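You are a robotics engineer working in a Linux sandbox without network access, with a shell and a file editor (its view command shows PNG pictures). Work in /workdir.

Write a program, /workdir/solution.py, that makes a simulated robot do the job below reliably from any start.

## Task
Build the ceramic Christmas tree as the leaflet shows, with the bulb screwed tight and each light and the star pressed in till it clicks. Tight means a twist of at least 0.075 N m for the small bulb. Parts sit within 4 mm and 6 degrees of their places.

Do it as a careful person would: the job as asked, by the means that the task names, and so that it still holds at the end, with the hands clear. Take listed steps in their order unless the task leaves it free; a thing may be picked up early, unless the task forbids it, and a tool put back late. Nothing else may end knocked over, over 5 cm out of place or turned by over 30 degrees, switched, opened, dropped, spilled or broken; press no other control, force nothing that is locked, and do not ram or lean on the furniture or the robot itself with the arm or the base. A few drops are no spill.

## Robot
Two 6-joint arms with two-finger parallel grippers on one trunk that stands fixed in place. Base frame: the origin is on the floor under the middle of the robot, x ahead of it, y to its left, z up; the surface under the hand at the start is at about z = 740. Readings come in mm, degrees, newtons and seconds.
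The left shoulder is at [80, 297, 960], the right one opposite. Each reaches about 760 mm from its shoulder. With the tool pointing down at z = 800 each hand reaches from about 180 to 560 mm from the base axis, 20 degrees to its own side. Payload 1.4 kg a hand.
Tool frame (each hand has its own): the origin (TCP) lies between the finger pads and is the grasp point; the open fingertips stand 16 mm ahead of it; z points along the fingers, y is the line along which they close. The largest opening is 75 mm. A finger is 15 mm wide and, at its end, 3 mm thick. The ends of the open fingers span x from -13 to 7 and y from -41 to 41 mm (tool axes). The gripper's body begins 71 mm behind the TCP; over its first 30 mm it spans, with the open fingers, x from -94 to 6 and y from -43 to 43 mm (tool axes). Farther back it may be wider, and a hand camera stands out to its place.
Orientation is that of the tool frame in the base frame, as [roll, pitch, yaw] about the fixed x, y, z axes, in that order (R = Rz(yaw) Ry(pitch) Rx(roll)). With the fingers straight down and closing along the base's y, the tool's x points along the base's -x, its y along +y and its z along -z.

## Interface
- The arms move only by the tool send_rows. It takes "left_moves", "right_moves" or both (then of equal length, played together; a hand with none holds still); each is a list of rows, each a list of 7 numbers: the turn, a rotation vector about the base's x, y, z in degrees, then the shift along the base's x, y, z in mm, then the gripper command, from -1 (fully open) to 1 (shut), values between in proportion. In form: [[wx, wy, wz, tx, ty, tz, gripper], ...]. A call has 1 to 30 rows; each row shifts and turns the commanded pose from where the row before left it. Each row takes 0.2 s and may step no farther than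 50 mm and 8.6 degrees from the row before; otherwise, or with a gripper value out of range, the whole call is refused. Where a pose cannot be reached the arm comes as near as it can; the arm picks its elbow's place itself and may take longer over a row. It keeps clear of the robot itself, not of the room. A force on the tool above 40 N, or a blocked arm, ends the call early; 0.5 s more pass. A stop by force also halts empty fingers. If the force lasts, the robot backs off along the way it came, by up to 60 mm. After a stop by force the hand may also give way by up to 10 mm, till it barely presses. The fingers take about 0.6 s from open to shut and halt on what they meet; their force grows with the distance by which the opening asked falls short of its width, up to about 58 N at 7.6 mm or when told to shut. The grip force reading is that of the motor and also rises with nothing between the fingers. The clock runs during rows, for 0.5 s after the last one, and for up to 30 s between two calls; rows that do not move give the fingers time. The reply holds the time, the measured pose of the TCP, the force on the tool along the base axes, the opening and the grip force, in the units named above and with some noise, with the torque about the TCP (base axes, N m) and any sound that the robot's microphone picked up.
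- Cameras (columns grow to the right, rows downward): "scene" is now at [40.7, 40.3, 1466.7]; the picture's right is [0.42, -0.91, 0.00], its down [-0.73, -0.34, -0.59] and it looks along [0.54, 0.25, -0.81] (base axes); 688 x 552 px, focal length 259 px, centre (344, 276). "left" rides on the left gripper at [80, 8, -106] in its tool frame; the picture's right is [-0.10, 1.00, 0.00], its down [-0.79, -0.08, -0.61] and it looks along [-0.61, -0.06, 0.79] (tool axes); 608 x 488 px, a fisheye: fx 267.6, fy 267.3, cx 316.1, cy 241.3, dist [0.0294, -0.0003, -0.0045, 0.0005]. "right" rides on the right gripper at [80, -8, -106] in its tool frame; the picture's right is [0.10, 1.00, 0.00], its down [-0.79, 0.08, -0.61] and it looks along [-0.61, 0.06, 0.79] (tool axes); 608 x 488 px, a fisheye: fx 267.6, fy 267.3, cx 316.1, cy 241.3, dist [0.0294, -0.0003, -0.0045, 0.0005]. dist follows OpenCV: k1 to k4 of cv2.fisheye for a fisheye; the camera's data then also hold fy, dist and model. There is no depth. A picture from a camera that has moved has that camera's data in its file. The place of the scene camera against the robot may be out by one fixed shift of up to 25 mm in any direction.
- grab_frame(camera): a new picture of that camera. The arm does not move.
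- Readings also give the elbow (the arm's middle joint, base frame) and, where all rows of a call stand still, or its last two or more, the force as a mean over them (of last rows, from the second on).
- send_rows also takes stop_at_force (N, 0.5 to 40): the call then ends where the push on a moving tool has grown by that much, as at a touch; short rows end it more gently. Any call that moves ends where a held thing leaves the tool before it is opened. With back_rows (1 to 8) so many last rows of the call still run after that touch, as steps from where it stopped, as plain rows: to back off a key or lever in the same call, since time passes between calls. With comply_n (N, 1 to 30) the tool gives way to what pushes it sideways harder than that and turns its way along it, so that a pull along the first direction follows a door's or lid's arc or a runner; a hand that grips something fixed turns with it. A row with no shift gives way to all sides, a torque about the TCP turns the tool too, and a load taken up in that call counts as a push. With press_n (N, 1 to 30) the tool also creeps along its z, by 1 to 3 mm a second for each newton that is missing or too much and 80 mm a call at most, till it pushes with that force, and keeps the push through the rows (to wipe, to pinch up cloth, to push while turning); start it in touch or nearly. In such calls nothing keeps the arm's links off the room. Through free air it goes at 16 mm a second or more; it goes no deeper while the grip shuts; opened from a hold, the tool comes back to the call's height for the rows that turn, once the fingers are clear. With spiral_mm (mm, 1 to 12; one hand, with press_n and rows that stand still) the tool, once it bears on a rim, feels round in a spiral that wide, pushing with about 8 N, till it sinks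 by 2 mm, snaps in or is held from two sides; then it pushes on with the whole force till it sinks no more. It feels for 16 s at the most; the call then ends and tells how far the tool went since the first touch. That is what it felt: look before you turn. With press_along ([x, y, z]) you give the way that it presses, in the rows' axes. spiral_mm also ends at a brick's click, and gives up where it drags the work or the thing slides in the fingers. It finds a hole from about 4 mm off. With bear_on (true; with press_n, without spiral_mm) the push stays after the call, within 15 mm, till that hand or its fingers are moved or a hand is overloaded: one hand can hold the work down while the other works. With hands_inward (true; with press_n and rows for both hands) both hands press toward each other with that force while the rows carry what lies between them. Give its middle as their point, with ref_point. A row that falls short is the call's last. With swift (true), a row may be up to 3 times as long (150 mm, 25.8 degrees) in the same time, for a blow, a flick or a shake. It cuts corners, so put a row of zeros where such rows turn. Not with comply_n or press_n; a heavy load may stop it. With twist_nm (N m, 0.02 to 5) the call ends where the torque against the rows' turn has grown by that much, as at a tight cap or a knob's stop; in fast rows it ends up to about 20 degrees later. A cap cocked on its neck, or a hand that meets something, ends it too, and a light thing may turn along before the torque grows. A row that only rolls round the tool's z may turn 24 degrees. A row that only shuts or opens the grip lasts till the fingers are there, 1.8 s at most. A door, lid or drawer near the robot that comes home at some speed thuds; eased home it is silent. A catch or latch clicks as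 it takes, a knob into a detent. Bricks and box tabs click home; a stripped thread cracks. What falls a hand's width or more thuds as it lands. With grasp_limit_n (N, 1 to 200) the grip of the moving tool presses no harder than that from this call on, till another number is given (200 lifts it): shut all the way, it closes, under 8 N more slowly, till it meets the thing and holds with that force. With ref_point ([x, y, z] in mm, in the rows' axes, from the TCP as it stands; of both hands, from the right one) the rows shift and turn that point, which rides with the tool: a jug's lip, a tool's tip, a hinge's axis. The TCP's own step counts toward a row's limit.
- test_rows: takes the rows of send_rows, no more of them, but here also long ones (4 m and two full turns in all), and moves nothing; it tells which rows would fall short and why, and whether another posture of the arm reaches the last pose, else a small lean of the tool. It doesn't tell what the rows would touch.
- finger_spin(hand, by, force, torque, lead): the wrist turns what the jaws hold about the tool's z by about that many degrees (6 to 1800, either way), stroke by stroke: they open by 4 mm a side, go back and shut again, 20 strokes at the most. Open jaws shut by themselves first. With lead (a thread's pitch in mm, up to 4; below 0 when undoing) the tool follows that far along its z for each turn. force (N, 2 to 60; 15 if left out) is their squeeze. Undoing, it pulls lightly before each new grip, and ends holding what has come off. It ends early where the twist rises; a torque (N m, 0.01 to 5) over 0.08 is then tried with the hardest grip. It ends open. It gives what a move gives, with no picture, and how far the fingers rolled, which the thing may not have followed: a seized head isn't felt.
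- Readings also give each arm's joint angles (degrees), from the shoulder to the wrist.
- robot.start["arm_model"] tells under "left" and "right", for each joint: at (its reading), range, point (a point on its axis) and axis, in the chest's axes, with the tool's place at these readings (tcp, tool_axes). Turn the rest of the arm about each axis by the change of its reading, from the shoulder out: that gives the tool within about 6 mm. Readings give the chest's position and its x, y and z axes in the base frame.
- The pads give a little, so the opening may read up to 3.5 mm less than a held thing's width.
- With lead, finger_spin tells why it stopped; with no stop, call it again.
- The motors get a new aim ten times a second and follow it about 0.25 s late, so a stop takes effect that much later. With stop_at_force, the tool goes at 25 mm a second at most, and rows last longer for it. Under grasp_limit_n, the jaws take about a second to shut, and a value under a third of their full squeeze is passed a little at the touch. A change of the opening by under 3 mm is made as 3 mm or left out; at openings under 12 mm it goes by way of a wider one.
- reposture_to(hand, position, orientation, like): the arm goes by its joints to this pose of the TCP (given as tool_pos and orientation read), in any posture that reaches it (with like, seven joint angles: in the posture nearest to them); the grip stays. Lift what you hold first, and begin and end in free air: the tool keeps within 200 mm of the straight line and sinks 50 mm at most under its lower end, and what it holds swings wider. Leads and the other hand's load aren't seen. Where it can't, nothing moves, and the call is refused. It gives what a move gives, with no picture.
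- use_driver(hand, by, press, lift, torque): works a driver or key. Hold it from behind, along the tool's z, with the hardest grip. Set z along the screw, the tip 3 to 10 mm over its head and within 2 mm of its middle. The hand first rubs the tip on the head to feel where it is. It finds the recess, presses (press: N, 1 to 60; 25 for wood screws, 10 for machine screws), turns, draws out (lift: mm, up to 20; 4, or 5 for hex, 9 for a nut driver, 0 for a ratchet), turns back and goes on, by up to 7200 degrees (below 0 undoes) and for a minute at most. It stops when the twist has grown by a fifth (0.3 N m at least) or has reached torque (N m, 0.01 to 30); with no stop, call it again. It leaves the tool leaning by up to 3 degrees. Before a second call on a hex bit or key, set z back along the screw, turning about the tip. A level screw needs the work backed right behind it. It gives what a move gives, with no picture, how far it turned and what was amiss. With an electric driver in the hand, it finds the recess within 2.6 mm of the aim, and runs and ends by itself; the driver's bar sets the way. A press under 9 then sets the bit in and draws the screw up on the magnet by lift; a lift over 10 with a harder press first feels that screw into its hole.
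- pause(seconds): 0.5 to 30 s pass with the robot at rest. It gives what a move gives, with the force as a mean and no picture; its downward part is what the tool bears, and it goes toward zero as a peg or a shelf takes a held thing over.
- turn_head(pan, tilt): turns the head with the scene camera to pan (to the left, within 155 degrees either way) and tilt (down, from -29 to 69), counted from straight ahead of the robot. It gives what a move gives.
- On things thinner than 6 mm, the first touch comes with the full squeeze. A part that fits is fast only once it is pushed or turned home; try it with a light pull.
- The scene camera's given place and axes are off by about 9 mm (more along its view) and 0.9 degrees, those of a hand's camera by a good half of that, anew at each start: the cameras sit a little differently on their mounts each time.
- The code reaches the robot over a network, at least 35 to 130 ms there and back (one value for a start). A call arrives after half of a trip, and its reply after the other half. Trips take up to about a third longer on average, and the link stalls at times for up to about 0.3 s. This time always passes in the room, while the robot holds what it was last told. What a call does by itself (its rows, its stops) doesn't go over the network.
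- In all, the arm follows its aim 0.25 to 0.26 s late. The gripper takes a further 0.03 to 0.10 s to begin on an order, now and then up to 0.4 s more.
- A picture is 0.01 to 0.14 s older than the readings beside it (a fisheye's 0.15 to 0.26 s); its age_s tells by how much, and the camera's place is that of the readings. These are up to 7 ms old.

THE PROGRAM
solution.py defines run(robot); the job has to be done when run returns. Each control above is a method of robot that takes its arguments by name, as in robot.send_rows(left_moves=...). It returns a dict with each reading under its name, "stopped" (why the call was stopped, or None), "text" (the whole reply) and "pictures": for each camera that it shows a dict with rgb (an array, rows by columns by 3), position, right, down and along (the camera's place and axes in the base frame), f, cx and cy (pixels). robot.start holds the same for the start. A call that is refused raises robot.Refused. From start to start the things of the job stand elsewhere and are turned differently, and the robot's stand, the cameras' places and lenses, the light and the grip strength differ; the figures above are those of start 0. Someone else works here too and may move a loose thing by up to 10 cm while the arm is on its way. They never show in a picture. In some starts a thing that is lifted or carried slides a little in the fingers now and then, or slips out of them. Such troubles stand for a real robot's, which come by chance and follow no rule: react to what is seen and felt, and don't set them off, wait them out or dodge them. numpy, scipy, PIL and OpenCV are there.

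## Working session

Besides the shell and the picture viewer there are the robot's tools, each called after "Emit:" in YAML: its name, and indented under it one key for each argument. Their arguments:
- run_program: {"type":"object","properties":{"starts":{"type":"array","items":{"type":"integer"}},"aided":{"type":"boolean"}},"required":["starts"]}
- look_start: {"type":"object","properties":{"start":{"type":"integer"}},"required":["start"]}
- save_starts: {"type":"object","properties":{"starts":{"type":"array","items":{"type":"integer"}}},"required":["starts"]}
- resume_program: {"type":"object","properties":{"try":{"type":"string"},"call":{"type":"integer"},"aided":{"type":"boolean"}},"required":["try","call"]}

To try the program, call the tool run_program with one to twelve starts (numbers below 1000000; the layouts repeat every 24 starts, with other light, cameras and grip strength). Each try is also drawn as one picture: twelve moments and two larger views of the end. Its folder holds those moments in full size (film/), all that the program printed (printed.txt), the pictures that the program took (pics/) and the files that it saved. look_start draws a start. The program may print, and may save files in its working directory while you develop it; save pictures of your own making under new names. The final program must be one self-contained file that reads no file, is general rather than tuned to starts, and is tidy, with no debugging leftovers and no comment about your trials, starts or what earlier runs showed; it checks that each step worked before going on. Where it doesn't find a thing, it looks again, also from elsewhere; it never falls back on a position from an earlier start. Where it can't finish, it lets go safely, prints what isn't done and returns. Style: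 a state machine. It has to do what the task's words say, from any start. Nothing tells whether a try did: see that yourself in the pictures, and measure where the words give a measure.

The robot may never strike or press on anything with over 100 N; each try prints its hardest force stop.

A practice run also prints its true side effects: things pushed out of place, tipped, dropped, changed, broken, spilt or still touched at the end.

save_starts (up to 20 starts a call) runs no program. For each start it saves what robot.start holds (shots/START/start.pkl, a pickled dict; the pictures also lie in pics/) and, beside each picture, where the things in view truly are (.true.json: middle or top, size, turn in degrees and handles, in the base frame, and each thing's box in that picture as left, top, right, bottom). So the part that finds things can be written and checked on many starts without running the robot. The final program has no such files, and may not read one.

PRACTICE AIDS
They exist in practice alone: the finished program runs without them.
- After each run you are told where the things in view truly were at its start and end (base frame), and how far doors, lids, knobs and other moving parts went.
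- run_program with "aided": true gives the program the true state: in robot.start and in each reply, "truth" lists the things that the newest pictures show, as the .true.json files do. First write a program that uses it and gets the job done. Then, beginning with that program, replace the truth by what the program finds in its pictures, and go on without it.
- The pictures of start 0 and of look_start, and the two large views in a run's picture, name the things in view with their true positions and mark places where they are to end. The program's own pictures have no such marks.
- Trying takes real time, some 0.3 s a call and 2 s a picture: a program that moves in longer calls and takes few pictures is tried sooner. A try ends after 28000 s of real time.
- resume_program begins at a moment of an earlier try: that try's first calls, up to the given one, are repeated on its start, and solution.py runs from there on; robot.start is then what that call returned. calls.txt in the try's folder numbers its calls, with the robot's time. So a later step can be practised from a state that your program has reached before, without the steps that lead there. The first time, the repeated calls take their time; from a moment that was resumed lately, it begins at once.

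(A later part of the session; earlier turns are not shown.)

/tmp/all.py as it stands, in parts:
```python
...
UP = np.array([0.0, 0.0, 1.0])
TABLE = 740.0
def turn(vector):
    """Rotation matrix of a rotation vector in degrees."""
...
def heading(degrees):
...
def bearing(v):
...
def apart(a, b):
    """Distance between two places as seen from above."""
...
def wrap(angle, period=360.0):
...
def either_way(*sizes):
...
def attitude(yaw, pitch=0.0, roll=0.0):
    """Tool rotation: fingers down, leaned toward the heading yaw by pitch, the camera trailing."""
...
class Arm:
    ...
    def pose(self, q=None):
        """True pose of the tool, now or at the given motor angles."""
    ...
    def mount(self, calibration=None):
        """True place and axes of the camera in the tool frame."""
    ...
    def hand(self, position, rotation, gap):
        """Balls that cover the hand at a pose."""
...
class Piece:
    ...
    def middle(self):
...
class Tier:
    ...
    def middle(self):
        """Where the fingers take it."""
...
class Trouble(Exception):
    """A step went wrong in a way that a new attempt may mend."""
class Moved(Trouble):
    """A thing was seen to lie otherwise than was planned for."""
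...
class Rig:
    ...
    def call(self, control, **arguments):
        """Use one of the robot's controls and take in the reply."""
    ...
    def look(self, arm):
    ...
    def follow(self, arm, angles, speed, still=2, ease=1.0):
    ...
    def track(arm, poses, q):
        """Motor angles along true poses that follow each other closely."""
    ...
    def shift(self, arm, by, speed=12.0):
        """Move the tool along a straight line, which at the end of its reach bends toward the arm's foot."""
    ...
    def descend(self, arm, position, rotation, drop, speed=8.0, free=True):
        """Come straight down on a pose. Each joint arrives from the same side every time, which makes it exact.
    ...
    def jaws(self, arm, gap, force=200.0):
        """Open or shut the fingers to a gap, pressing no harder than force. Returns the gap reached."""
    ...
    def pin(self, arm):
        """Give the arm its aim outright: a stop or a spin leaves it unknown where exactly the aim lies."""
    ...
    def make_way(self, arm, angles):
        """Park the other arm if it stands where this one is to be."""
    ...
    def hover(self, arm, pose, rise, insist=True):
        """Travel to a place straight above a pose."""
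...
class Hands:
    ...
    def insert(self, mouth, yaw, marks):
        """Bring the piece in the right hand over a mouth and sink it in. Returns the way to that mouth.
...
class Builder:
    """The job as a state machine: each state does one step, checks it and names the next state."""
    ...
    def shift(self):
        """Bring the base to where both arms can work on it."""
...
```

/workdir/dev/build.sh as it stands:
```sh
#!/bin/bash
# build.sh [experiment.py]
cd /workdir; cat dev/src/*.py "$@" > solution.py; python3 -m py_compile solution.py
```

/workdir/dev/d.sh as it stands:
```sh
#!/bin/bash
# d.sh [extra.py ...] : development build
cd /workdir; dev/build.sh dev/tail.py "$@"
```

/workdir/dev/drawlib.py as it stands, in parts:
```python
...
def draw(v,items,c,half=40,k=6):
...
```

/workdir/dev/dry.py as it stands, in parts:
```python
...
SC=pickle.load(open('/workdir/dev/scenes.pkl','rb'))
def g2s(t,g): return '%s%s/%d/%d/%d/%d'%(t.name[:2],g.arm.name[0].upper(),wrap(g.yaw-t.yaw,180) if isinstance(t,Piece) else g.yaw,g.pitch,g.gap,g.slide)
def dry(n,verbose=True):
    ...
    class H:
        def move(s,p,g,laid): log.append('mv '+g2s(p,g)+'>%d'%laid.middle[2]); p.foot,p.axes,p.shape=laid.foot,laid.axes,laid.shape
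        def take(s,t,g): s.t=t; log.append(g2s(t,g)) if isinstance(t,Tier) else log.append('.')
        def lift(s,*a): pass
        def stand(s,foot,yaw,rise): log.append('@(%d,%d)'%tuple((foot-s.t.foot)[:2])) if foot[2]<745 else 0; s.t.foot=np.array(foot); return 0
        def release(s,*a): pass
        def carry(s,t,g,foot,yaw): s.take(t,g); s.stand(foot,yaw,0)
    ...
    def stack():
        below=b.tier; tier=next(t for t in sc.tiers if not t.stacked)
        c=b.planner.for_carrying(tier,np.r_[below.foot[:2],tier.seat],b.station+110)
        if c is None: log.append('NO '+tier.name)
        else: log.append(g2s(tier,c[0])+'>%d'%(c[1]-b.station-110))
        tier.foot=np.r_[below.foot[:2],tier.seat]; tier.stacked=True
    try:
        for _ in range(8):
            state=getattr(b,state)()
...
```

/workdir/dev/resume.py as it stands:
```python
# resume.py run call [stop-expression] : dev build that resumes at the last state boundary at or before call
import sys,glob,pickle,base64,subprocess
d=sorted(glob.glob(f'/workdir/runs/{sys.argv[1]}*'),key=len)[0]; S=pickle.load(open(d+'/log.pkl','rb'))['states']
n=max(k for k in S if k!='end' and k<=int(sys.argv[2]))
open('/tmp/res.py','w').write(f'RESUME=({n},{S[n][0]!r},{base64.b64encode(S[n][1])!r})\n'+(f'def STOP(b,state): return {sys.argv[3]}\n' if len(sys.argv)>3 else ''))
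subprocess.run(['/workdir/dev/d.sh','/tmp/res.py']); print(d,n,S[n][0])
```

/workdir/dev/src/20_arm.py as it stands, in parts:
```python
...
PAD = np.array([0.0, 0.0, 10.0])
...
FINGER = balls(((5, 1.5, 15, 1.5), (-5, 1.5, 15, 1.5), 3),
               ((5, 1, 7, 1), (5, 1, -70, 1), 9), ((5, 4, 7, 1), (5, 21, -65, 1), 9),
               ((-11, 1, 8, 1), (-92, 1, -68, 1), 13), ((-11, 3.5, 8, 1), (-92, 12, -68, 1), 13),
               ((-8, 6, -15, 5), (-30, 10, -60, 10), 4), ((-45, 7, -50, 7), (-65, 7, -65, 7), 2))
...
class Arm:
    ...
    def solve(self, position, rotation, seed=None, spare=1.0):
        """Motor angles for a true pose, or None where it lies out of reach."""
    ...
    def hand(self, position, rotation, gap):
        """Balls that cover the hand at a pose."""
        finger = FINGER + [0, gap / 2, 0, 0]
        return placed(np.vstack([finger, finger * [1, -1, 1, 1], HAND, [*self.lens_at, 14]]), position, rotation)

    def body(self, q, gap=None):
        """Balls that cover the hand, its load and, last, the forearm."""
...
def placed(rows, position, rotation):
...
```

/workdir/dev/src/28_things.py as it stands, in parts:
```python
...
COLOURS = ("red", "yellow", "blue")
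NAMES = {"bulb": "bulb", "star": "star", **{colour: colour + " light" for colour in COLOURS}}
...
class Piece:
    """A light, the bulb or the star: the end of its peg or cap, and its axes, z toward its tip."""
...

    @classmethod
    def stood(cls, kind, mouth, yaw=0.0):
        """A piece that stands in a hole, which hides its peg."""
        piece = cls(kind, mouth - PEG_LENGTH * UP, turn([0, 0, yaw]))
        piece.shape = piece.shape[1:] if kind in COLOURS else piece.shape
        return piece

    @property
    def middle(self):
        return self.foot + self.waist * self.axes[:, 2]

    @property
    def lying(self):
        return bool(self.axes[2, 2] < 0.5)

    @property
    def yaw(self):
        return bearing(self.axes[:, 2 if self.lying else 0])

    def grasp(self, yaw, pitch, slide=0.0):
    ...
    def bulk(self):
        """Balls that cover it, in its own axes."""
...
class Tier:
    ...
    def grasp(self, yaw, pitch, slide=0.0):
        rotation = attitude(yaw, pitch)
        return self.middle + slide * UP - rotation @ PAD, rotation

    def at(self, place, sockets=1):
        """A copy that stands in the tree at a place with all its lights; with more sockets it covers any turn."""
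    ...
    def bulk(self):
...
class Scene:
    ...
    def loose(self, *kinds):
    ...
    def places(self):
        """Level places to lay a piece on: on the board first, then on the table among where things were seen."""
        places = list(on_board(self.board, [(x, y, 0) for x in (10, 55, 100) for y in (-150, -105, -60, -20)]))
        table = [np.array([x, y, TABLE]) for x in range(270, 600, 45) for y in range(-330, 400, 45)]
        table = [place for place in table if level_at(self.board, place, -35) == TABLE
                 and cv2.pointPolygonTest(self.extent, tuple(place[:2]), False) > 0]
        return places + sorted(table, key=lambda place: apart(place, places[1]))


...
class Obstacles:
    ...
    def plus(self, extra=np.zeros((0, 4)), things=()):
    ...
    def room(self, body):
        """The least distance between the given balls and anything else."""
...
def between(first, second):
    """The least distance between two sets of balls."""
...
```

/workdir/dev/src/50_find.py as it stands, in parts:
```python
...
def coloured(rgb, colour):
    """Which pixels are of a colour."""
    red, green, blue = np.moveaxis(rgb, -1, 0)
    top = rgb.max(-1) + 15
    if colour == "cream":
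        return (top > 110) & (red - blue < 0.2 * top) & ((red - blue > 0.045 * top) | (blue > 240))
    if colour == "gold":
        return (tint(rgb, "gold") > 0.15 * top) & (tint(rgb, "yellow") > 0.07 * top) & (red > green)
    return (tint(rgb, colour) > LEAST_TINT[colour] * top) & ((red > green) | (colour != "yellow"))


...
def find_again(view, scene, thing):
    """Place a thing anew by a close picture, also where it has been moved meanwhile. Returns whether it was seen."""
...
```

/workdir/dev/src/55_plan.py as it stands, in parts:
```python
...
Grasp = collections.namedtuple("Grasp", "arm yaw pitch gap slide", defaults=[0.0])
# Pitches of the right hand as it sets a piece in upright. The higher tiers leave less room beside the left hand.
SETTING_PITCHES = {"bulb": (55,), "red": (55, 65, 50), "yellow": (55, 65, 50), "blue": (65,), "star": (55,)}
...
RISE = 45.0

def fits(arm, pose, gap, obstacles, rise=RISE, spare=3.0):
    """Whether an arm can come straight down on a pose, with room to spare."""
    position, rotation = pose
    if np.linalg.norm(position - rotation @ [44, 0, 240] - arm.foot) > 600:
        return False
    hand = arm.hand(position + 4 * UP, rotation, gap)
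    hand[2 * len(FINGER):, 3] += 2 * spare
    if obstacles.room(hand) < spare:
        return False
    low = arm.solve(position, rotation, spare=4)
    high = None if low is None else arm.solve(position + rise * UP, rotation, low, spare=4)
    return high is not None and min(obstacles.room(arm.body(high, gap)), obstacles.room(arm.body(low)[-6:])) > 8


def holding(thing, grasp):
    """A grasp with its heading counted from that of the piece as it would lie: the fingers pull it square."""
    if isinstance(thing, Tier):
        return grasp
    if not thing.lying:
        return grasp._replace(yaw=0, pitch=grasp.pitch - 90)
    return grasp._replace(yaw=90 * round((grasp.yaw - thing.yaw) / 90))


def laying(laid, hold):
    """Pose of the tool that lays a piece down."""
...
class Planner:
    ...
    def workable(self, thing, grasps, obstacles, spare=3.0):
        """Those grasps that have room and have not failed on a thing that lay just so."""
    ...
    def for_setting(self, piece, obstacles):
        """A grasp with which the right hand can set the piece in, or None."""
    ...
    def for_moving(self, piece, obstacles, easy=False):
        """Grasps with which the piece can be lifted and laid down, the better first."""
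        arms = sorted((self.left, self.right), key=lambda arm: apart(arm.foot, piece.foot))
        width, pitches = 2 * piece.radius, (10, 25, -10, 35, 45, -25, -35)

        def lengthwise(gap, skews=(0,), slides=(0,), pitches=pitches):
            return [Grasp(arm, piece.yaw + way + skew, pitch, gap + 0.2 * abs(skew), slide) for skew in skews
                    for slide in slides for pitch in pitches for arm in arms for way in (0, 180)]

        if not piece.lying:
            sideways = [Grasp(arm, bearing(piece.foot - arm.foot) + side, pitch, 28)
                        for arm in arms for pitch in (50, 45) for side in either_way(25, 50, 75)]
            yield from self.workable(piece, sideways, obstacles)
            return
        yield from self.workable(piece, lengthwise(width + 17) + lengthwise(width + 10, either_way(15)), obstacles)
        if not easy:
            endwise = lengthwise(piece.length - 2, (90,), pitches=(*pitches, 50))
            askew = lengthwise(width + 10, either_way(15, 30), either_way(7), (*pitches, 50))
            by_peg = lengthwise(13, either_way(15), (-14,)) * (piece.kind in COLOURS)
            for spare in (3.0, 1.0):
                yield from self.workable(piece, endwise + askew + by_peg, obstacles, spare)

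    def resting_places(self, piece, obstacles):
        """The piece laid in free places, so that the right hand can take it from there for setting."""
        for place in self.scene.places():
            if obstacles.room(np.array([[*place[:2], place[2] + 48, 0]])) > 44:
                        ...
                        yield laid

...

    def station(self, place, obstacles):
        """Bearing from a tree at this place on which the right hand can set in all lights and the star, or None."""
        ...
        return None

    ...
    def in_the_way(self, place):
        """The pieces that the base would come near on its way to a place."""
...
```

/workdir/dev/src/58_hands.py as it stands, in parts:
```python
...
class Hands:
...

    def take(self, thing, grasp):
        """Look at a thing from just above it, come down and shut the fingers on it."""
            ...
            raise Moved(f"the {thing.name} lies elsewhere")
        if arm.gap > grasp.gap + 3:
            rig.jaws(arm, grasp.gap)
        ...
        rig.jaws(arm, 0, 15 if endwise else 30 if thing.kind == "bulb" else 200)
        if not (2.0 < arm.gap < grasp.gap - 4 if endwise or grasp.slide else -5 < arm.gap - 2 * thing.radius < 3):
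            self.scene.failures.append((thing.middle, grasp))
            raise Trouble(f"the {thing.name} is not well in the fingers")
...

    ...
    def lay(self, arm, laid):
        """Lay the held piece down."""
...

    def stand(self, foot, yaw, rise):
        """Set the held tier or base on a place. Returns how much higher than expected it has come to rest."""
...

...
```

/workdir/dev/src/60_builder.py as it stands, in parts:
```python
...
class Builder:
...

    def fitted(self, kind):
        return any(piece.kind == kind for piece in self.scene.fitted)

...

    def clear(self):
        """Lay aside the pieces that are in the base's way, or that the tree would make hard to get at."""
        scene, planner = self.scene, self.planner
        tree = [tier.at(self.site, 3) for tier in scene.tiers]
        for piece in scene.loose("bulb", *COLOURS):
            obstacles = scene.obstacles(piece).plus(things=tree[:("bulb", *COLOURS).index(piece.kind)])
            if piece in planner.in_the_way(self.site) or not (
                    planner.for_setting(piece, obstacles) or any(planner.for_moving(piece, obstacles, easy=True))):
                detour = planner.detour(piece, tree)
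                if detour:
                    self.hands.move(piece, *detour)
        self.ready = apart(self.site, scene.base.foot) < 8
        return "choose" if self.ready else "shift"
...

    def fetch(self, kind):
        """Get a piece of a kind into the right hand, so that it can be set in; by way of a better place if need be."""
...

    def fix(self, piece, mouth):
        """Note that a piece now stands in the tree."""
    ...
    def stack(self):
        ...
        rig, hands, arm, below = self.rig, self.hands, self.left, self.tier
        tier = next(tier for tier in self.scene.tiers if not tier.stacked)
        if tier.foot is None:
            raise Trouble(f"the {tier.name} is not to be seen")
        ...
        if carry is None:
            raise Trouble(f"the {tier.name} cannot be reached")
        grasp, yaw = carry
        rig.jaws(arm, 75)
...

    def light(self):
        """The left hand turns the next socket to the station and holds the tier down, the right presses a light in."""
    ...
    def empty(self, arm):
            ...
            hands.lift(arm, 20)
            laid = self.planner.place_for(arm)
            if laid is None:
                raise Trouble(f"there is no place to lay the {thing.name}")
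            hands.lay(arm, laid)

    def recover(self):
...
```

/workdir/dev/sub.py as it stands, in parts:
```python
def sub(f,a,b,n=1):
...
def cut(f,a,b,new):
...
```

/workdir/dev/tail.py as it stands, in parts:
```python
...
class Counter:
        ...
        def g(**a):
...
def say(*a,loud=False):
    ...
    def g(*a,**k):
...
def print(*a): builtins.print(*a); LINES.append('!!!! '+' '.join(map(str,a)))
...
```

```bash
cd /workdir/dev; cat > ex/e19.py <<'E'

def plan(s):
    rig,arm=s.rig,s.left; rig.jaws(arm,0)
    spot=np.array([300.,640,740])
    print([ (t.name,t.foot) for t in s.scene.tiers])
    arm=s.right; rig.jaws(arm,0); spot=np.array([610.,-385,740])
    for pitch,spin in ((40,0),(62,0),(70,0),(70,90),(70,-90),(78,90)):
        R=attitude(-3,pitch)@turn([0,0,spin]); h=arm.hand(spot,R,0); z=740-(h[:,2]-h[:,3]).min()+740
        p=np.r_[spot[:2]+[60*(pitch>50),30],z]
        try:
            rig.hover(arm,(p,R),45); rig.descend(arm,p+14*UP,R,25)
        except Trouble as e: print(pitch,spin,e); continue
        r=rig.call('send_rows',right_moves=[[0,0,0,0,0,-1.5,1]]*26,stop_at_force=2.0); q=arm.pose()
        say(pitch,spin,r['stopped'],'model z',z,'got',q[0][2],'tip z',(q[0]+q[1]@[6,0,16])[2],'cam z',(q[0]+q[1]@arm.mount()[0])[2],'pitch',np.degrees(np.arccos(-q[1][2,2])),arm.force,r['right_wrist_torque'],loud=True)
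        rig.look(arm); rig.call('grab_frame',camera='scene')
        arm.aim=arm.q.copy(); rig.shift(arm,60*UP); rig.pin(arm)
Builder.plan=plan
E
python3 resume.py 043_start135 69; ./d.sh /tmp/res.py dev/ex/e19.py; python3 - <<'E'
import sys; sys.path.insert(0,'/workdir/dev')
from dry import *
sc=SC[15][0]; print([(p.kind,p.middle[:2].round()) for p in sc.pieces if p.middle[1]<-150])
E
```

```text
/workdir/runs/043_start135 69 plan
[('red', array([ 577., -287.])), ('yellow', array([ 334., -275.])), ('red', array([ 360., -170.])), ('red', array([ 452., -284.]))]
```

View /workdir/runs/043_start135/film.png

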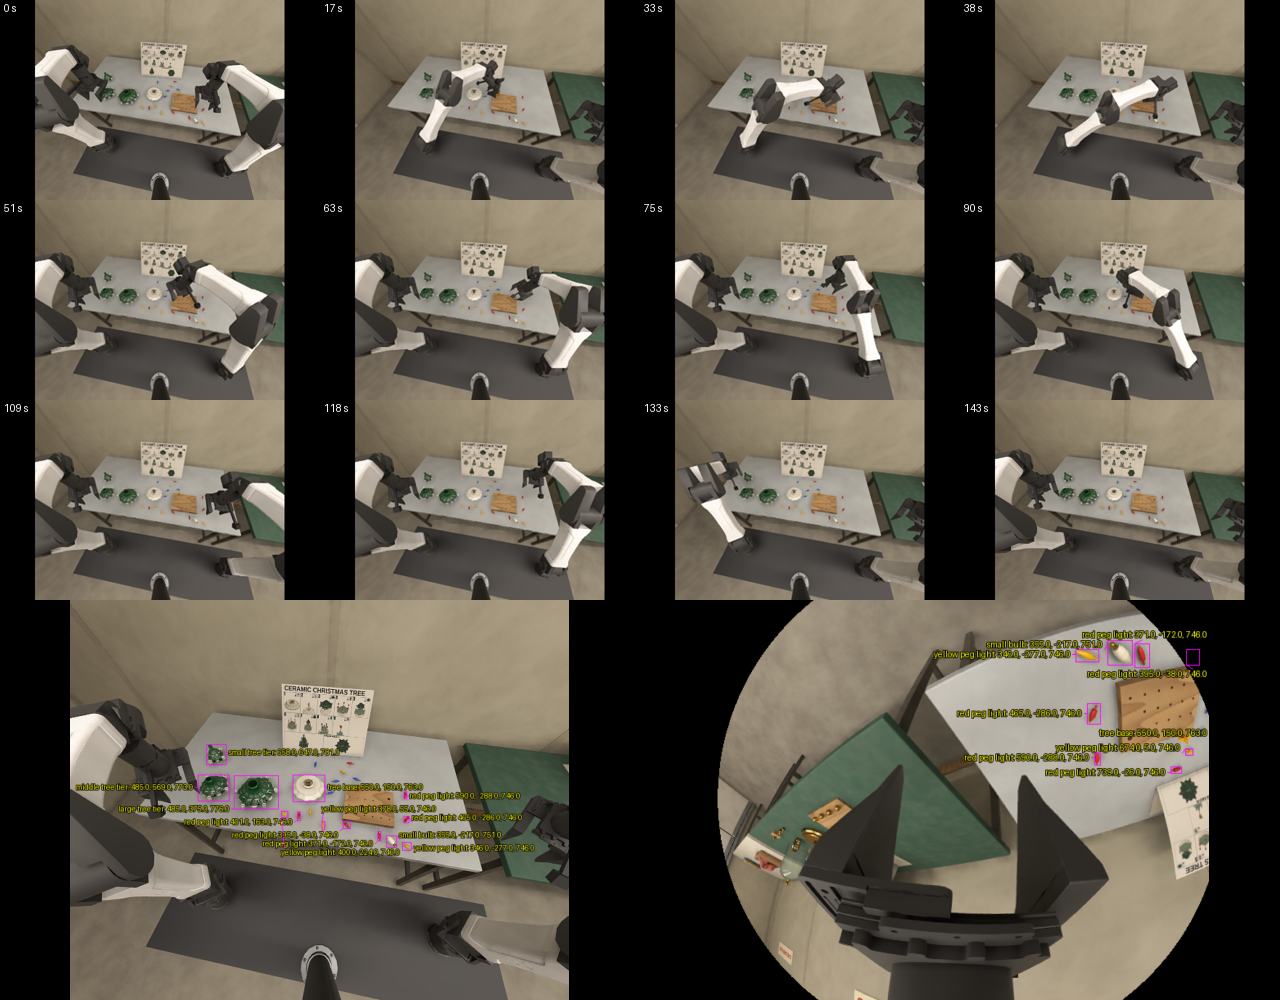

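```bash
cd /workdir/dev; sed -i 's/attitude(-3,pitch)/attitude(-11,pitch)/; s/-385,740/-445,740/' ex/e19.py; ./d.sh /tmp/res.py dev/ex/e19.py
```

```text
(no output)
```

Emit:
resume_program:
  try: "043_start135"
  call: 69
  aided: true

```text
start 135: the program ran to its end; ended at 229 s after 44 calls; force stops 0; side effects: none; picture: runs/044_start135/film.png
truly, at the start (base frame, mm): tree base middle [550.0, 150.0, 763.0], turned -90.0 degrees; large tree tier middle [485.0, 375.0, 776.0], turned -17.0 degrees; middle tree tier middle [485.0, 569.0, 773.0], turned -25.0 degrees; small tree tier middle [658.0, 647.0, 781.0], turned 81.0 degrees; small bulb middle [355.0, -217.0, 751.0], turned 104.0 degrees; red peg light middle [590.0, -288.0, 746.0], turned 175.0 degrees; red peg light middle [395.0, -38.0, 746.0], turned 140.0 degrees; red peg light middle [465.0, -286.0, 746.0], turned -30.0 degrees; red peg light middle [371.0, -172.0, 746.0], turned -169.0 degrees; red peg light middle [401.0, 163.0, 746.0], turned -178.0 degrees; yellow peg light middle [400.0, 224.0, 746.0], turned -127.0 degrees; yellow peg light middle [346.0, -277.0, 746.0], turned -126.0 degrees; yellow peg light middle [428.0, 117.0, 746.0], turned 13.0 degrees; yellow peg light middle [378.0, 55.0, 746.0], turned 14.0 degrees; blue peg light middle [641.0, -65.0, 746.0], turned 73.0 degrees; blue peg light middle [541.0, 47.0, 746.0], turned -61.0 degrees
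truly, at the end (base frame, mm): tree base middle [550.0, 150.0, 763.0], turned -90.0 degrees; large tree tier middle [485.0, 375.0, 776.0], turned -17.0 degrees; middle tree tier middle [485.0, 569.0, 773.0], turned -25.0 degrees; small tree tier middle [658.0, 647.0, 781.0], turned 81.0 degrees; small bulb middle [355.0, -217.0, 751.0], turned 104.0 degrees; red peg light middle [590.0, -288.0, 746.0], turned 175.0 degrees; red peg light middle [395.0, -38.0, 746.0], turned 140.0 degrees; red peg light middle [465.0, -286.0, 746.0], turned -30.0 degrees; red peg light middle [371.0, -172.0, 746.0], turned -169.0 degrees; red peg light middle [401.0, 163.0, 746.0], turned -178.0 degrees; yellow peg light middle [400.0, 224.0, 746.0], turned -127.0 degrees; yellow peg light middle [346.0, -277.0, 746.0], turned -126.0 degrees; yellow peg light middle [428.0, 117.0, 746.0], turned 13.0 degrees; yellow peg light middle [378.0, 55.0, 746.0], turned 14.0 degrees; blue peg light middle [641.0, -65.0, 746.0], turned 73.0 degrees; blue peg light middle [541.0, 47.0, 746.0], turned -61.0 degrees
[('large tier', array([475.1, 375.5, 739. ])), ('middle tier', array([470.3, 573.9, 741.3])), ('small tier', array([657.7, 650.1, 740.1]))]
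  74 40 0 stopped in row 8 (right hand): the force on the tool changed by as much as was asked; the commanded pose now lies on the row's line, as far along as the tool got model z 756.2 got 759.4 tip z 743.2 cam z 789.9 pitch 39.5 [0.3 0.6 0. ] [0.01, 0.04, 0.01]
  81 62 0 stopped in row 15 (right hand): the force on the tool changed by as much as was asked; the commanded pose now lies on the row's line, as far along as the tool got model z 774.6 got 769.9 tip z 757.0 cam z 752.4 pitch 61.6 [-0.1 -0.2  6.1] [0.17, 1.05, 0.08]
  88 70 0 stopped in row 12 (right hand): the force on the tool changed by as much as was asked; the commanded pose now lies on the row's line, as far along as the tool got model z 792.6 got 792.4 tip z 781.3 cam z 756.6 pitch 70.1 [-3.3 -0.2  4.4] [0.1, 0.58, 0.03]
  95 70 90 stopped in row 19 (right hand): the force on the tool changed by as much as was asked; the commanded pose now lies on the row's line, as far along as the tool got model z 760.6 got 757.5 tip z 752.6 cam z 786.2 pitch 71.9 [ 1.1 -0.4 -0.5] [0.02, 0.02, 0.03]
 102 70 -90 stopped in row 20 (right hand): the force on the tool changed by as much as was asked; the commanded pose now lies on the row's line, as far along as the tool got model z 760.6 got 755.3 tip z 750.2 cam z 790.0 pitch 71.4 [ 2.  -0.8 -0.4] [0.14, 0.08, -0.08]
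 109 78 90 stopped in row 18 (right hand): the force on the tool changed by as much as was asked; the commanded pose now lies on the row's line, as far along as the tool got model z 773.5 got 766.2 tip z 763.0 cam z 782.4 pitch 78.7 [-0.1 -0.5  1.4] [0.01, 0.11, 0.05]
 113 end None real 96 {'send_rows': (26, 74), 'grab_frame': (12, 17), 'reposture_to': (6, 5)}
```

```bash
cd /workdir/dev; cat > t.py <<'E'
from sub import *
sub('src/50_find.py','| (blue > 240))','| (top > 255))')
sub('src/20_arm.py','[*self.lens_at, 14]]','[*self.lens_at, 16]]')
sub('src/28_things.py','''        rotation = attitude(yaw, pitch)
        return self.middle + slide * UP - rotation @ PAD, rotation
''','''        """Pose of the tool that takes it, slide mm higher. Fingers that reach far out take it with their ends."""
        rotation = attitude(yaw, pitch)
        return self.middle + slide * UP - rotation @ (PAD + [0, 0, 4 * (pitch > 70)]), rotation
''')
sub('src/28_things.py','for y in range(-330, 400, 45)]','for y in range(-330, 620, 45)]')
P='src/55_plan.py'
sub(P,'''# Pitches of the right hand''','''Stroke = collections.namedtuple("Stroke", "arm pose pull")
# Pitches of the right hand''')
cut(P,'def fits(','def holding(','''def fits(arm, pose, gap, obstacles, rise=RISE, spare=3.0):
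    """Whether an arm can come straight down on a pose, with room to spare. With under none, a finger may brush."""
    position, rotation = pose
    if np.linalg.norm(position - rotation @ [44, 0, 240] - arm.foot) > 600:
        return False
    hand = arm.hand(position + 4 * UP, rotation, gap)
    hand[2 * len(FINGER):, 3] += max(2 * spare, 4 - spare)
    if obstacles.room(hand) < spare:
        return False
    low = arm.solve(position, rotation, spare=max(spare + 1, 1.5))
    high = None if low is None else arm.solve(position + rise * UP, rotation, low, spare=max(spare + 1, 1.5))
    return high is not None and min(obstacles.room(arm.body(high, gap)), obstacles.room(arm.body(low)[-6:])) > 8


''')
sub(P,'for spare in (3.0, 1.0):','for spare in (3.0, 1.0, -1.5):')
cut(P,'    def resting_places','    def station(','''    def resting_places(self, piece, obstacles, ready=True):
        """The piece laid in free places: ready for the right hand to set it in, or else just easy to take again."""
        for place in self.scene.places():
            if obstacles.room(np.array([[*place[:2], place[2] + 48, 0]])) > 44:
                yaws = bearing(place - self.right.foot) + np.array([-90, 90, -70, 70, -105, 105])
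                for yaw in yaws if ready else range(0, 360, 90):
                    laid = Piece.laid(piece.kind, place, yaw, place[2])
                    if between(placed(laid.bulk(), laid.foot, laid.axes), obstacles.balls) > 24:
                        if self.for_setting(laid, obstacles) if ready else any(self.for_moving(laid, obstacles, True)):
                            yield laid

    def place_for(self, piece, grasps, later=()):
        """One of the grasps, and a place to lay the piece that stays handy once the later things stand. Or None.

        The last few places that are ready for setting are kept for pieces that are due at once.
        """
        now = self.scene.obstacles(piece)
        then = now.plus(things=later)
        ready = list(self.resting_places(piece, then))
        aside = (laid for laid in self.resting_places(piece, then, False)
                 if all(apart(laid.middle, other.middle) > 60 for other in [piece, *ready]))
        scarce = later and len({tuple(laid.middle.round()) for laid in ready}) < 4
        for places in (aside, ready) if scarce else (ready, aside):
            for grasp in grasps:
                places, fresh = itertools.tee(places)
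                for laid in fresh:
                    if fits(grasp.arm, laying(laid, grasp), grasp.gap, now):
                        return grasp, laid
        return None

    def detour(self, piece, later=()):
        """A grasp on a piece and a better place for it, or None."""
        grasps = itertools.islice(self.for_moving(piece, self.scene.obstacles(piece)), 8)
        holds = {holding(piece, grasp): grasp for grasp in list(grasps)[::-1]}
        choice = holds and self.place_for(piece, list(holds)[::-1], later)
        return (holds[choice[0]], choice[1]) if choice else None

    def stroke(self, piece):
        """How shut fingers, laid flat on a piece that lies too far off to be taken, can roll it nearer. Or None."""
        obstacles = self.scene.obstacles(piece)
        arm = min((self.left, self.right), key=lambda arm: apart(arm.foot, piece.middle))
        out = heading(bearing(piece.middle - arm.foot))
        for beyond, pitch, spin in itertools.product((24, 19, 14, 9), (55, 60), (90, -90)):
            rotation = attitude(bearing(out), pitch) @ turn([0, 0, spin])
            position, pull = piece.middle + beyond * out - rotation @ [3, 0, 16], -1.4 * beyond * out
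            if apart(arm.foot, piece.middle) > 650 and all(
                    fits(arm, (at, rotation), 0, obstacles, spare=0.5) for at in (position, position + pull)):
                return Stroke(arm, (position, rotation), pull)
        return None

    def hindered(self, piece, later):
        """Whether a piece had better be moved before the later things stand."""
        now = self.scene.obstacles(piece)
        then = now.plus(things=later)
        best = list(itertools.islice(self.for_moving(piece, now), 1))
        return not (self.for_setting(piece, then) or any(self.for_moving(piece, then, easy=True))
                    or any(self.workable(piece, best, then)))

    def for_carrying(self, tier, foot, yaw, pitches=(20, 30, 10, 40, 50), slide=0.0, spare=3.0):
        """A grasp on a tier or the base, and a heading near yaw at which it can be set on a place. Or None."""
        arm, goal = self.left, copy.copy(tier)
        goal.foot, obstacles = foot, self.scene.obstacles(tier)
        grasps = [Grasp(arm, bearing(tier.foot - arm.foot) + side, pitch, 75, slide)
                  for pitch in pitches for side in either_way(20, 45)]
        for grasp in self.workable(tier, grasps, obstacles, spare):
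            for side in either_way(20, 40, 60):
                if fits(arm, goal.grasp(yaw + side, grasp.pitch, slide), 60, obstacles, 75, spare):
                    return grasp, yaw + side
        return None

    def for_drawing(self, tier):
        """A grasp on a far tier, a heading, and a free place nearer to the arm on which to set it. Or None."""
        obstacles, out = self.scene.obstacles(tier), bearing(tier.foot - self.left.foot)
        rim = np.array([[*((tier.ring + 7) * heading(a) + 25 * UP), 0] for a in range(0, 360, 20)])
        for spare, back, side in itertools.product((3.0, 0.5), (130, 100, 70, 40), either_way(30)):
            place = np.r_[(tier.foot - back * heading(out + side))[:2], TABLE]
            if obstacles.room(rim + [*place, 0]) > 15:
                carry = self.for_carrying(tier, place, out, (55, 60, 65, 70, 74, 78), 2.0, spare)
                if carry:
                    return *carry, place
        return None

''')
H='src/58_hands.py'
cut(H,'    def take(self','        if arm.gap > grasp.gap + 3:','''    def check_place(self, thing, arm, within):
        """Look whether a thing still lies as was planned for. Returns by how much it has turned."""
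        was = copy.copy(thing)
        if not find_again(self.rig.look(arm), self.scene, thing):
            raise Trouble(f"the {thing.name} is not where it was")
        turned = 0.0
        if isinstance(thing, Piece):
            turned = wrap(thing.yaw - was.yaw, 360 if thing.lying else 180) + 90 * (thing.lying != was.lying)
        if abs(turned) > 15 or apart(thing.middle, was.middle) > within:
            raise Moved(f"the {thing.name} lies otherwise than was thought")
        return turned

    def take(self, thing, grasp, look=True):
        """Look at a thing from just above it, come down and shut the fingers on it."""
        rig, arm = self.rig, grasp.arm
        pose = thing.grasp(grasp.yaw, grasp.pitch, grasp.slide)
        rig.make_way(arm, rig.track(arm, [pose], arm.home))
        if arm.gap < max(grasp.gap, 50) - 3:
            rig.jaws(arm, max(grasp.gap, 50))
        rig.hover(arm, pose, RISE)
        yaw = grasp.yaw + (self.check_place(thing, arm, 12) if look else 0.0)
        if arm.solve(*thing.grasp(yaw, grasp.pitch, grasp.slide), arm.q, 1.2) is None:
            raise Moved(f"the {thing.name} lies farther off than was thought")
''')
sub(H,'''        if not (2.0 < arm.gap < grasp.gap - 4 if endwise or grasp.slide else -5 < arm.gap - 2 * thing.radius < 3):
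''','''        odd = endwise or (isinstance(thing, Piece) and grasp.slide)
        if not (2.0 < arm.gap < grasp.gap - 4 if odd else -5 < arm.gap - 2 * thing.radius < 3):
''')
sub(H,'''    def stand(self, foot, yaw, rise):''','''    def rake(self, piece, stroke):
        """Lay the shut fingers flat on a piece and roll it nearer."""
        rig, arm, (position, rotation) = self.rig, stroke.arm, stroke.pose
        rig.jaws(arm, 0)
        rig.hover(arm, stroke.pose, RISE)
        self.check_place(piece, arm, 3)
        rig.descend(arm, position, rotation, 30, 6, free=False)
        rig.follow(arm, rig.track(arm, [(position + k / 4 * stroke.pull, rotation) for k in range(1, 5)], arm.q), 2.5)
        rig.shift(arm, RISE * UP, 6)
        if not find_again(rig.look(arm), self.scene, piece):
            raise Trouble(f"the {piece.name} has rolled out of sight")

    def stand(self, foot, yaw, rise):''')
B='src/60_builder.py'
cut(B,'    def clear(self):','        self.ready = apart(','''    def clear(self):
        """Lay aside the pieces that are in the base's way, or that the tree would make hard to get at."""
        scene, planner = self.scene, self.planner
        tree = [tier.at(self.site, 3) for tier in scene.tiers]
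        for piece in sorted(scene.loose("bulb", *COLOURS), key=lambda piece: apart(piece.middle, self.site)):
            later = tree[:("bulb", *COLOURS).index(piece.kind)]
            for _ in range(8):
                if not (piece in planner.in_the_way(self.site) or planner.hindered(piece, later)):
                    break
                if not self.improve([piece], tree):
                    break
''')
cut(B,'    def fetch(self','    def fix(self','''    def improve(self, pieces, later=()):
        """Move one of the pieces to a better place, or else nearer, or else make room round it. Returns if it did."""
        hands, planner = self.hands, self.planner
        for piece in pieces:
            detour = planner.detour(piece, later)
            if detour:
                hands.move(piece, *detour)
                return True
        for piece in pieces:
            stroke = planner.stroke(piece)
            if stroke:
                hands.rake(piece, stroke)
                return True
            for other in sorted(self.scene.loose("bulb", *COLOURS), key=lambda other: apart(other.middle, piece.middle)):
                detour = 0 < apart(other.middle, piece.middle) < 150 and planner.detour(other, later)
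                if detour and apart(detour[1].middle, piece.middle) > 150:
                    hands.move(other, *detour)
                    return True
        return False

    def fetch(self, kind):
        """Get a piece of a kind into the right hand, so that it can be set in; by way of a better place if need be."""
        pieces = self.scene.loose(kind)
        if self.right.held:
            return self.right.held
        if not pieces:
            raise Trouble(f"no loose {NAMES[kind]} is to be seen")
        for _ in range(8):
            for piece in pieces:
                grasp = self.planner.for_setting(piece, self.scene.obstacles(piece))
                if grasp:
                    self.hands.take(piece, grasp)
                    self.hands.lift(self.right)
                    return piece
            if not self.improve(pieces):
                break
        raise Trouble(f"no {NAMES[kind]} lies so that it can be taken")

''')
sub(B,'''        tier = next(tier for tier in self.scene.tiers if not tier.stacked)
        if tier.foot is None:''','''        tier = self.next_tier
        if tier.foot is None:''')
sub(B,'''            raise Trouble(f"the {tier.name} cannot be reached")
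''','''            return "draw"
''')
sub(B,'''    def fitted(self, kind):''','''    @property
    def next_tier(self):
        return next(tier for tier in self.scene.tiers if not tier.stacked)

    def fitted(self, kind):''')
sub(B,'''    def light(self):''','''    def draw(self):
        """Bring the next tier nearer where it stands too far off for a good grasp."""
        hands, arm, tier = self.hands, self.left, self.next_tier
        view = self.rig.view(arm, tier.foot, (250, 290, 330, 400))
        if not (view and find_again(view, self.scene, tier)):
            raise Trouble(f"the {tier.name} is not where it was")
        choice = self.planner.for_drawing(tier)
        if choice is None or apart(tier.foot, arm.foot) < 500:
            raise Trouble(f"the {tier.name} cannot be reached")
        grasp, yaw, place = choice
        hands.take(tier, grasp, look=False)
        hands.lift(arm, 30)
        hands.stand(place, yaw, 30)
        hands.release(arm, 75)
        return "stack"

    def light(self):''')
sub(B,'''            laid = self.planner.place_for(arm)
            if laid is None:
                raise Trouble(f"there is no place to lay the {thing.name}")
            hands.lay(arm, laid)
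''','''            choice = self.planner.place_for(thing, [arm.hold])
            if choice is None:
                raise Trouble(f"there is no place to lay the {thing.name}")
            hands.lay(arm, choice[1])
''')
E
python3 t.py; python3 - <<'E'
import sys; sys.path.insert(0,'/workdir/dev')
from sub import *
sub('dry.py',"        def lift(s,*a): pass\n","        def lift(s,*a): pass\n        def rake(s,p,st): log.append('RAKE%s%d'%(st.arm.name[0],np.linalg.norm(st.pull))); p.foot=p.foot+st.pull/2\n")
sub('dry.py',"        if c is None: log.append('NO '+tier.name)\n","""        if c is None:
            d=b.planner.for_drawing(tier)
            if d: log.append('DRAW '+g2s(tier,d[0])+' %d'%apart(d[2],tier.foot)); tier.foot=d[2]; c=b.planner.for_carrying(tier,np.r_[below.foot[:2],tier.seat],b.station+110)
        if c is None: log.append('FAIL '+tier.name)
""")
sub('dry.py',"log.append('mv '+g2s(p,g)+'>%d'%laid.middle[2]);","log.append((g2s(p,g) if g.gap!=2*p.radius+17 else p.kind[:2]+g.arm.name[0].upper())+('' if b.planner.for_setting(laid,sc.obstacles(p)) else '>PARK'));")
E
python3 scenes.py | grep -v ' 17 '; (python3 dry.py $(seq 0 11) > /tmp/a.txt 2>&1 &  python3 dry.py $(seq 12 23) > /tmp/b.txt 2>&1; wait); cat /tmp/a.txt /tmp/b.txt | sed 's/\/75\/0>0//g; s/ \.\+//g'
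```

```text
15 dict_values([1, 6, 4, 5]) 16 [array([539., 151.]), array([475., 375.]), array([470., 574.]), array([658., 650.])] True
0 9s station -125 blL reL yeL blL/0/10/13/-14 yeL baL/-8/20/75/0 @(-48,-12) buR laL/19/20 reR reR/-90/45/56/0 reR miL/52/20 yeL yeL yeR smL/30/50 blR blL
1 10s station -127 reL reL reL/-15/25/24/0 yeL/-90/25/56/0 reL/-90/45/56/0 baL/-6/20/75/0 @(-12,-48) buL laL/16/20 reR reL miL/49/20 yeL yeR/-15/45/24/0 smL/31/50 blR blR blL blR
2 9s station -142 yeL blL reL yeL/-90/50/56/0 baL/-9/20/75/0 @(-108,-36) buR laL/17/20 reR reR/-15/45/24/0 reL reR miL/44/20 yeR yeL yeL/0/10/21/0 DRAW smL/33/78/75/2 129 smL/33/40 blR blL
3 9s station -143 reL/-90/25/56/0 reL yeL/-15/45/24/0 buR laL/6/20 reR reR reL miL/37/20 yeR yeR DRAW smL/24/55/75/2 130 smL/24/30 blR blL blL blL
4 10s station -121 yeL reL/0/10/21/7 baL/7/20/75/0 @(-84,-108) buR laL/34/20 reR reL reR miL/63/20 yeR yeR yeL yeL smL/49/50 blR blR/15/10/24/0 blL blL
5 9s station -127 blL reL yeL buL/-90/10/67/0 laL/18/20 reR reL reL reL miL/47/20 yeR yeL yeR yeL/-90/45/56/0 smL/22/50 blL blL blL
6 7s station -127 blL buL reL blL/0/25/21/-7 baL/-7/20/75/0 @(-36,-36) laL/21/20 reL reL reR miL/52/20 yeL yeL yeL yeL yeR/-90/25/56/0 smL/37/40 blR blL
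7 10s station -131 yeL/30/10/27/-7 blL reR/-90/45/56/0 buR laL/18/20 reR reL reR/-90/25/56/0 miL/53/20 yeL yeL yeR yeL smL/33/40 blR/0/10/21/0 blL
8 9s station -143 yeL reL yeL baL/-17/20/75/0 @(-84,36) buR laL/13/20 reL reR miL/41/20 yeL yeL yeR/-90/35/56/0 DRAW smL/20/65/75/2 130 smL/20/40 blL blL blL/30/50/27/0 blL
9 9s station -146 blL baL/-24/20/75/0 @(-24,0) buR laL/1/20 reR reR reR miL/21/20 yeR yeR yeR yeR smL/19/50 blL blR blR/-90/50/56/0
10 9s station -124 reL buL laL/20/20 reL reL reL miL/41/20 yeL yeR yeR DRAW smL/31/70/75/2 129 smL/31/40 blR blL blL/-15/25/24/0 blR
11 8s station -139 blL buR laL/6/20 reL reR reL reR miL/38/20 yeR/0/10/21/0 yeR yeR/-15/45/24/0 yeR smL/29/30 blR blL blL/0/10/21/0
12 8s station -131 blL blL reL yeL reL>PARK baL/-11/20/75/0 @(-48,-24) buR laL/13/20 reL reR/-90/45/56/0 reL miL/38/20 yeL yeL yeL smL/32/50 blR blL/-90/10/56/0
13 14s station -130 yeL buL reL reL/-90/35/56/0 reL/-90/50/56/0>PARK RAKEl33 RAKEl33 blL/-90/45/56/0>PARK baL/-1/20/75/0 @(-48,-96) laL/17/20 reR reL reL reL miL/52/20 yeR yeR/-90/50/56/0 smL/41/50 blL blL blL
14 11s station -126 reL/15/45/24/0 RAKEl33 RAKEl33 yeL/89/50/56/0 laL/19/20 reL/-15/25/24/0 reL reL reL miL/43/20 yeR yeL yeL DRAW smL/32/70/75/2 130 smL/32/40 blR
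15 17s station -133 yeL reL blL blL/-90/50/56/0 RAKEl33 yeR/15/50/24/0>PARK RAKEr33 RAKEr33 RAKEr33 baL/-17/20/75/0 @(-48,12) blL/-30/50/27/-7>PARK FAIL bulb [] laL/10/20 reR reR reR/0/45/21/0 reR reR/-30/50/27/0 miL/33/20 yeL/0/35/21/0 yeL yeL DRAW smL/30/55/75/2 130 smL/30/30 blR blL
16 10s station -127 blL blL buR laL/11/20 reL reL reR reL reL miL/52/20 yeR yeL yeL yeR/-90/45/56/0 smL/29/30 blR blL
17 9s station -122 blL blL yeL baL/-1/20/75/0 @(-72,-48) laL/30/20 reR reR/-30/45/27/0 reL reL reL reL/0/10/13/-14 miL/53/30 yeR yeL/15/25/24/0 yeL yeL/-30/45/27/0 DRAW smL/36/65/75/2 130 smL/36/40 blR/-15/45/24/0 blR
18 11s station -132 blL/15/35/24/0 yeL/15/45/24/0 buR laL/8/20 reR reR reL reL reR miL/47/20 yeR yeL yeL yeL DRAW smL/28/60/75/2 129 smL/28/30 blR blR/-90/35/56/0 blR
19 7s station -156 reL/15/35/24/0 yeL buR laL/2/20 reR/0/35/21/0 reL reR/-90/50/56/0 miL/35/20 yeL yeL smL/21/50 blR blR/-90/35/56/0 blL
20 10s station -128 buR/-90/45/67/0 laL/17/20 reR reR reR reL/0/10/13/-14 reR miL/57/20 yeL yeL yeL yeR yeR smL/38/20 blR blL blL/-15/25/24/0 blL
21 9s station -144 yeL yeL baL/-26/20/75/0 @(-36,24) buR laL/4/20 reR reR reR reL miL/31/20 yeR yeR yeR smL/22/30 blR blR blL blL
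22 9s station -121 yeL reL reL buL>PARK yeL reL/-90/45/56/0>PARK baL/3/20/75/0 @(-144,-84) buL>PARK buL>PARK buL>PARK buL>PARK buL>PARK buL>PARK buL>PARK buL>PARK FAIL bulb [(array([495., 300.]), 0)] laL/23/30 reL reR reL reR miL/52/40 yeL yeL DRAW smL/41/70/75/2 130 smL/41/40 blR blR blR blL
23 9s station -144 reL yeL blL/-15/35/24/-7 blL/-90/50/56/0>PARK reR/-90/45/56/0>PARK baL/-22/20/75/0 @(-12,24) buR laL/5/20 reR/-90/25/56/0 reL reR reR miL/43/20 yeR yeR yeL yeL smL/18/40 blL blR
```

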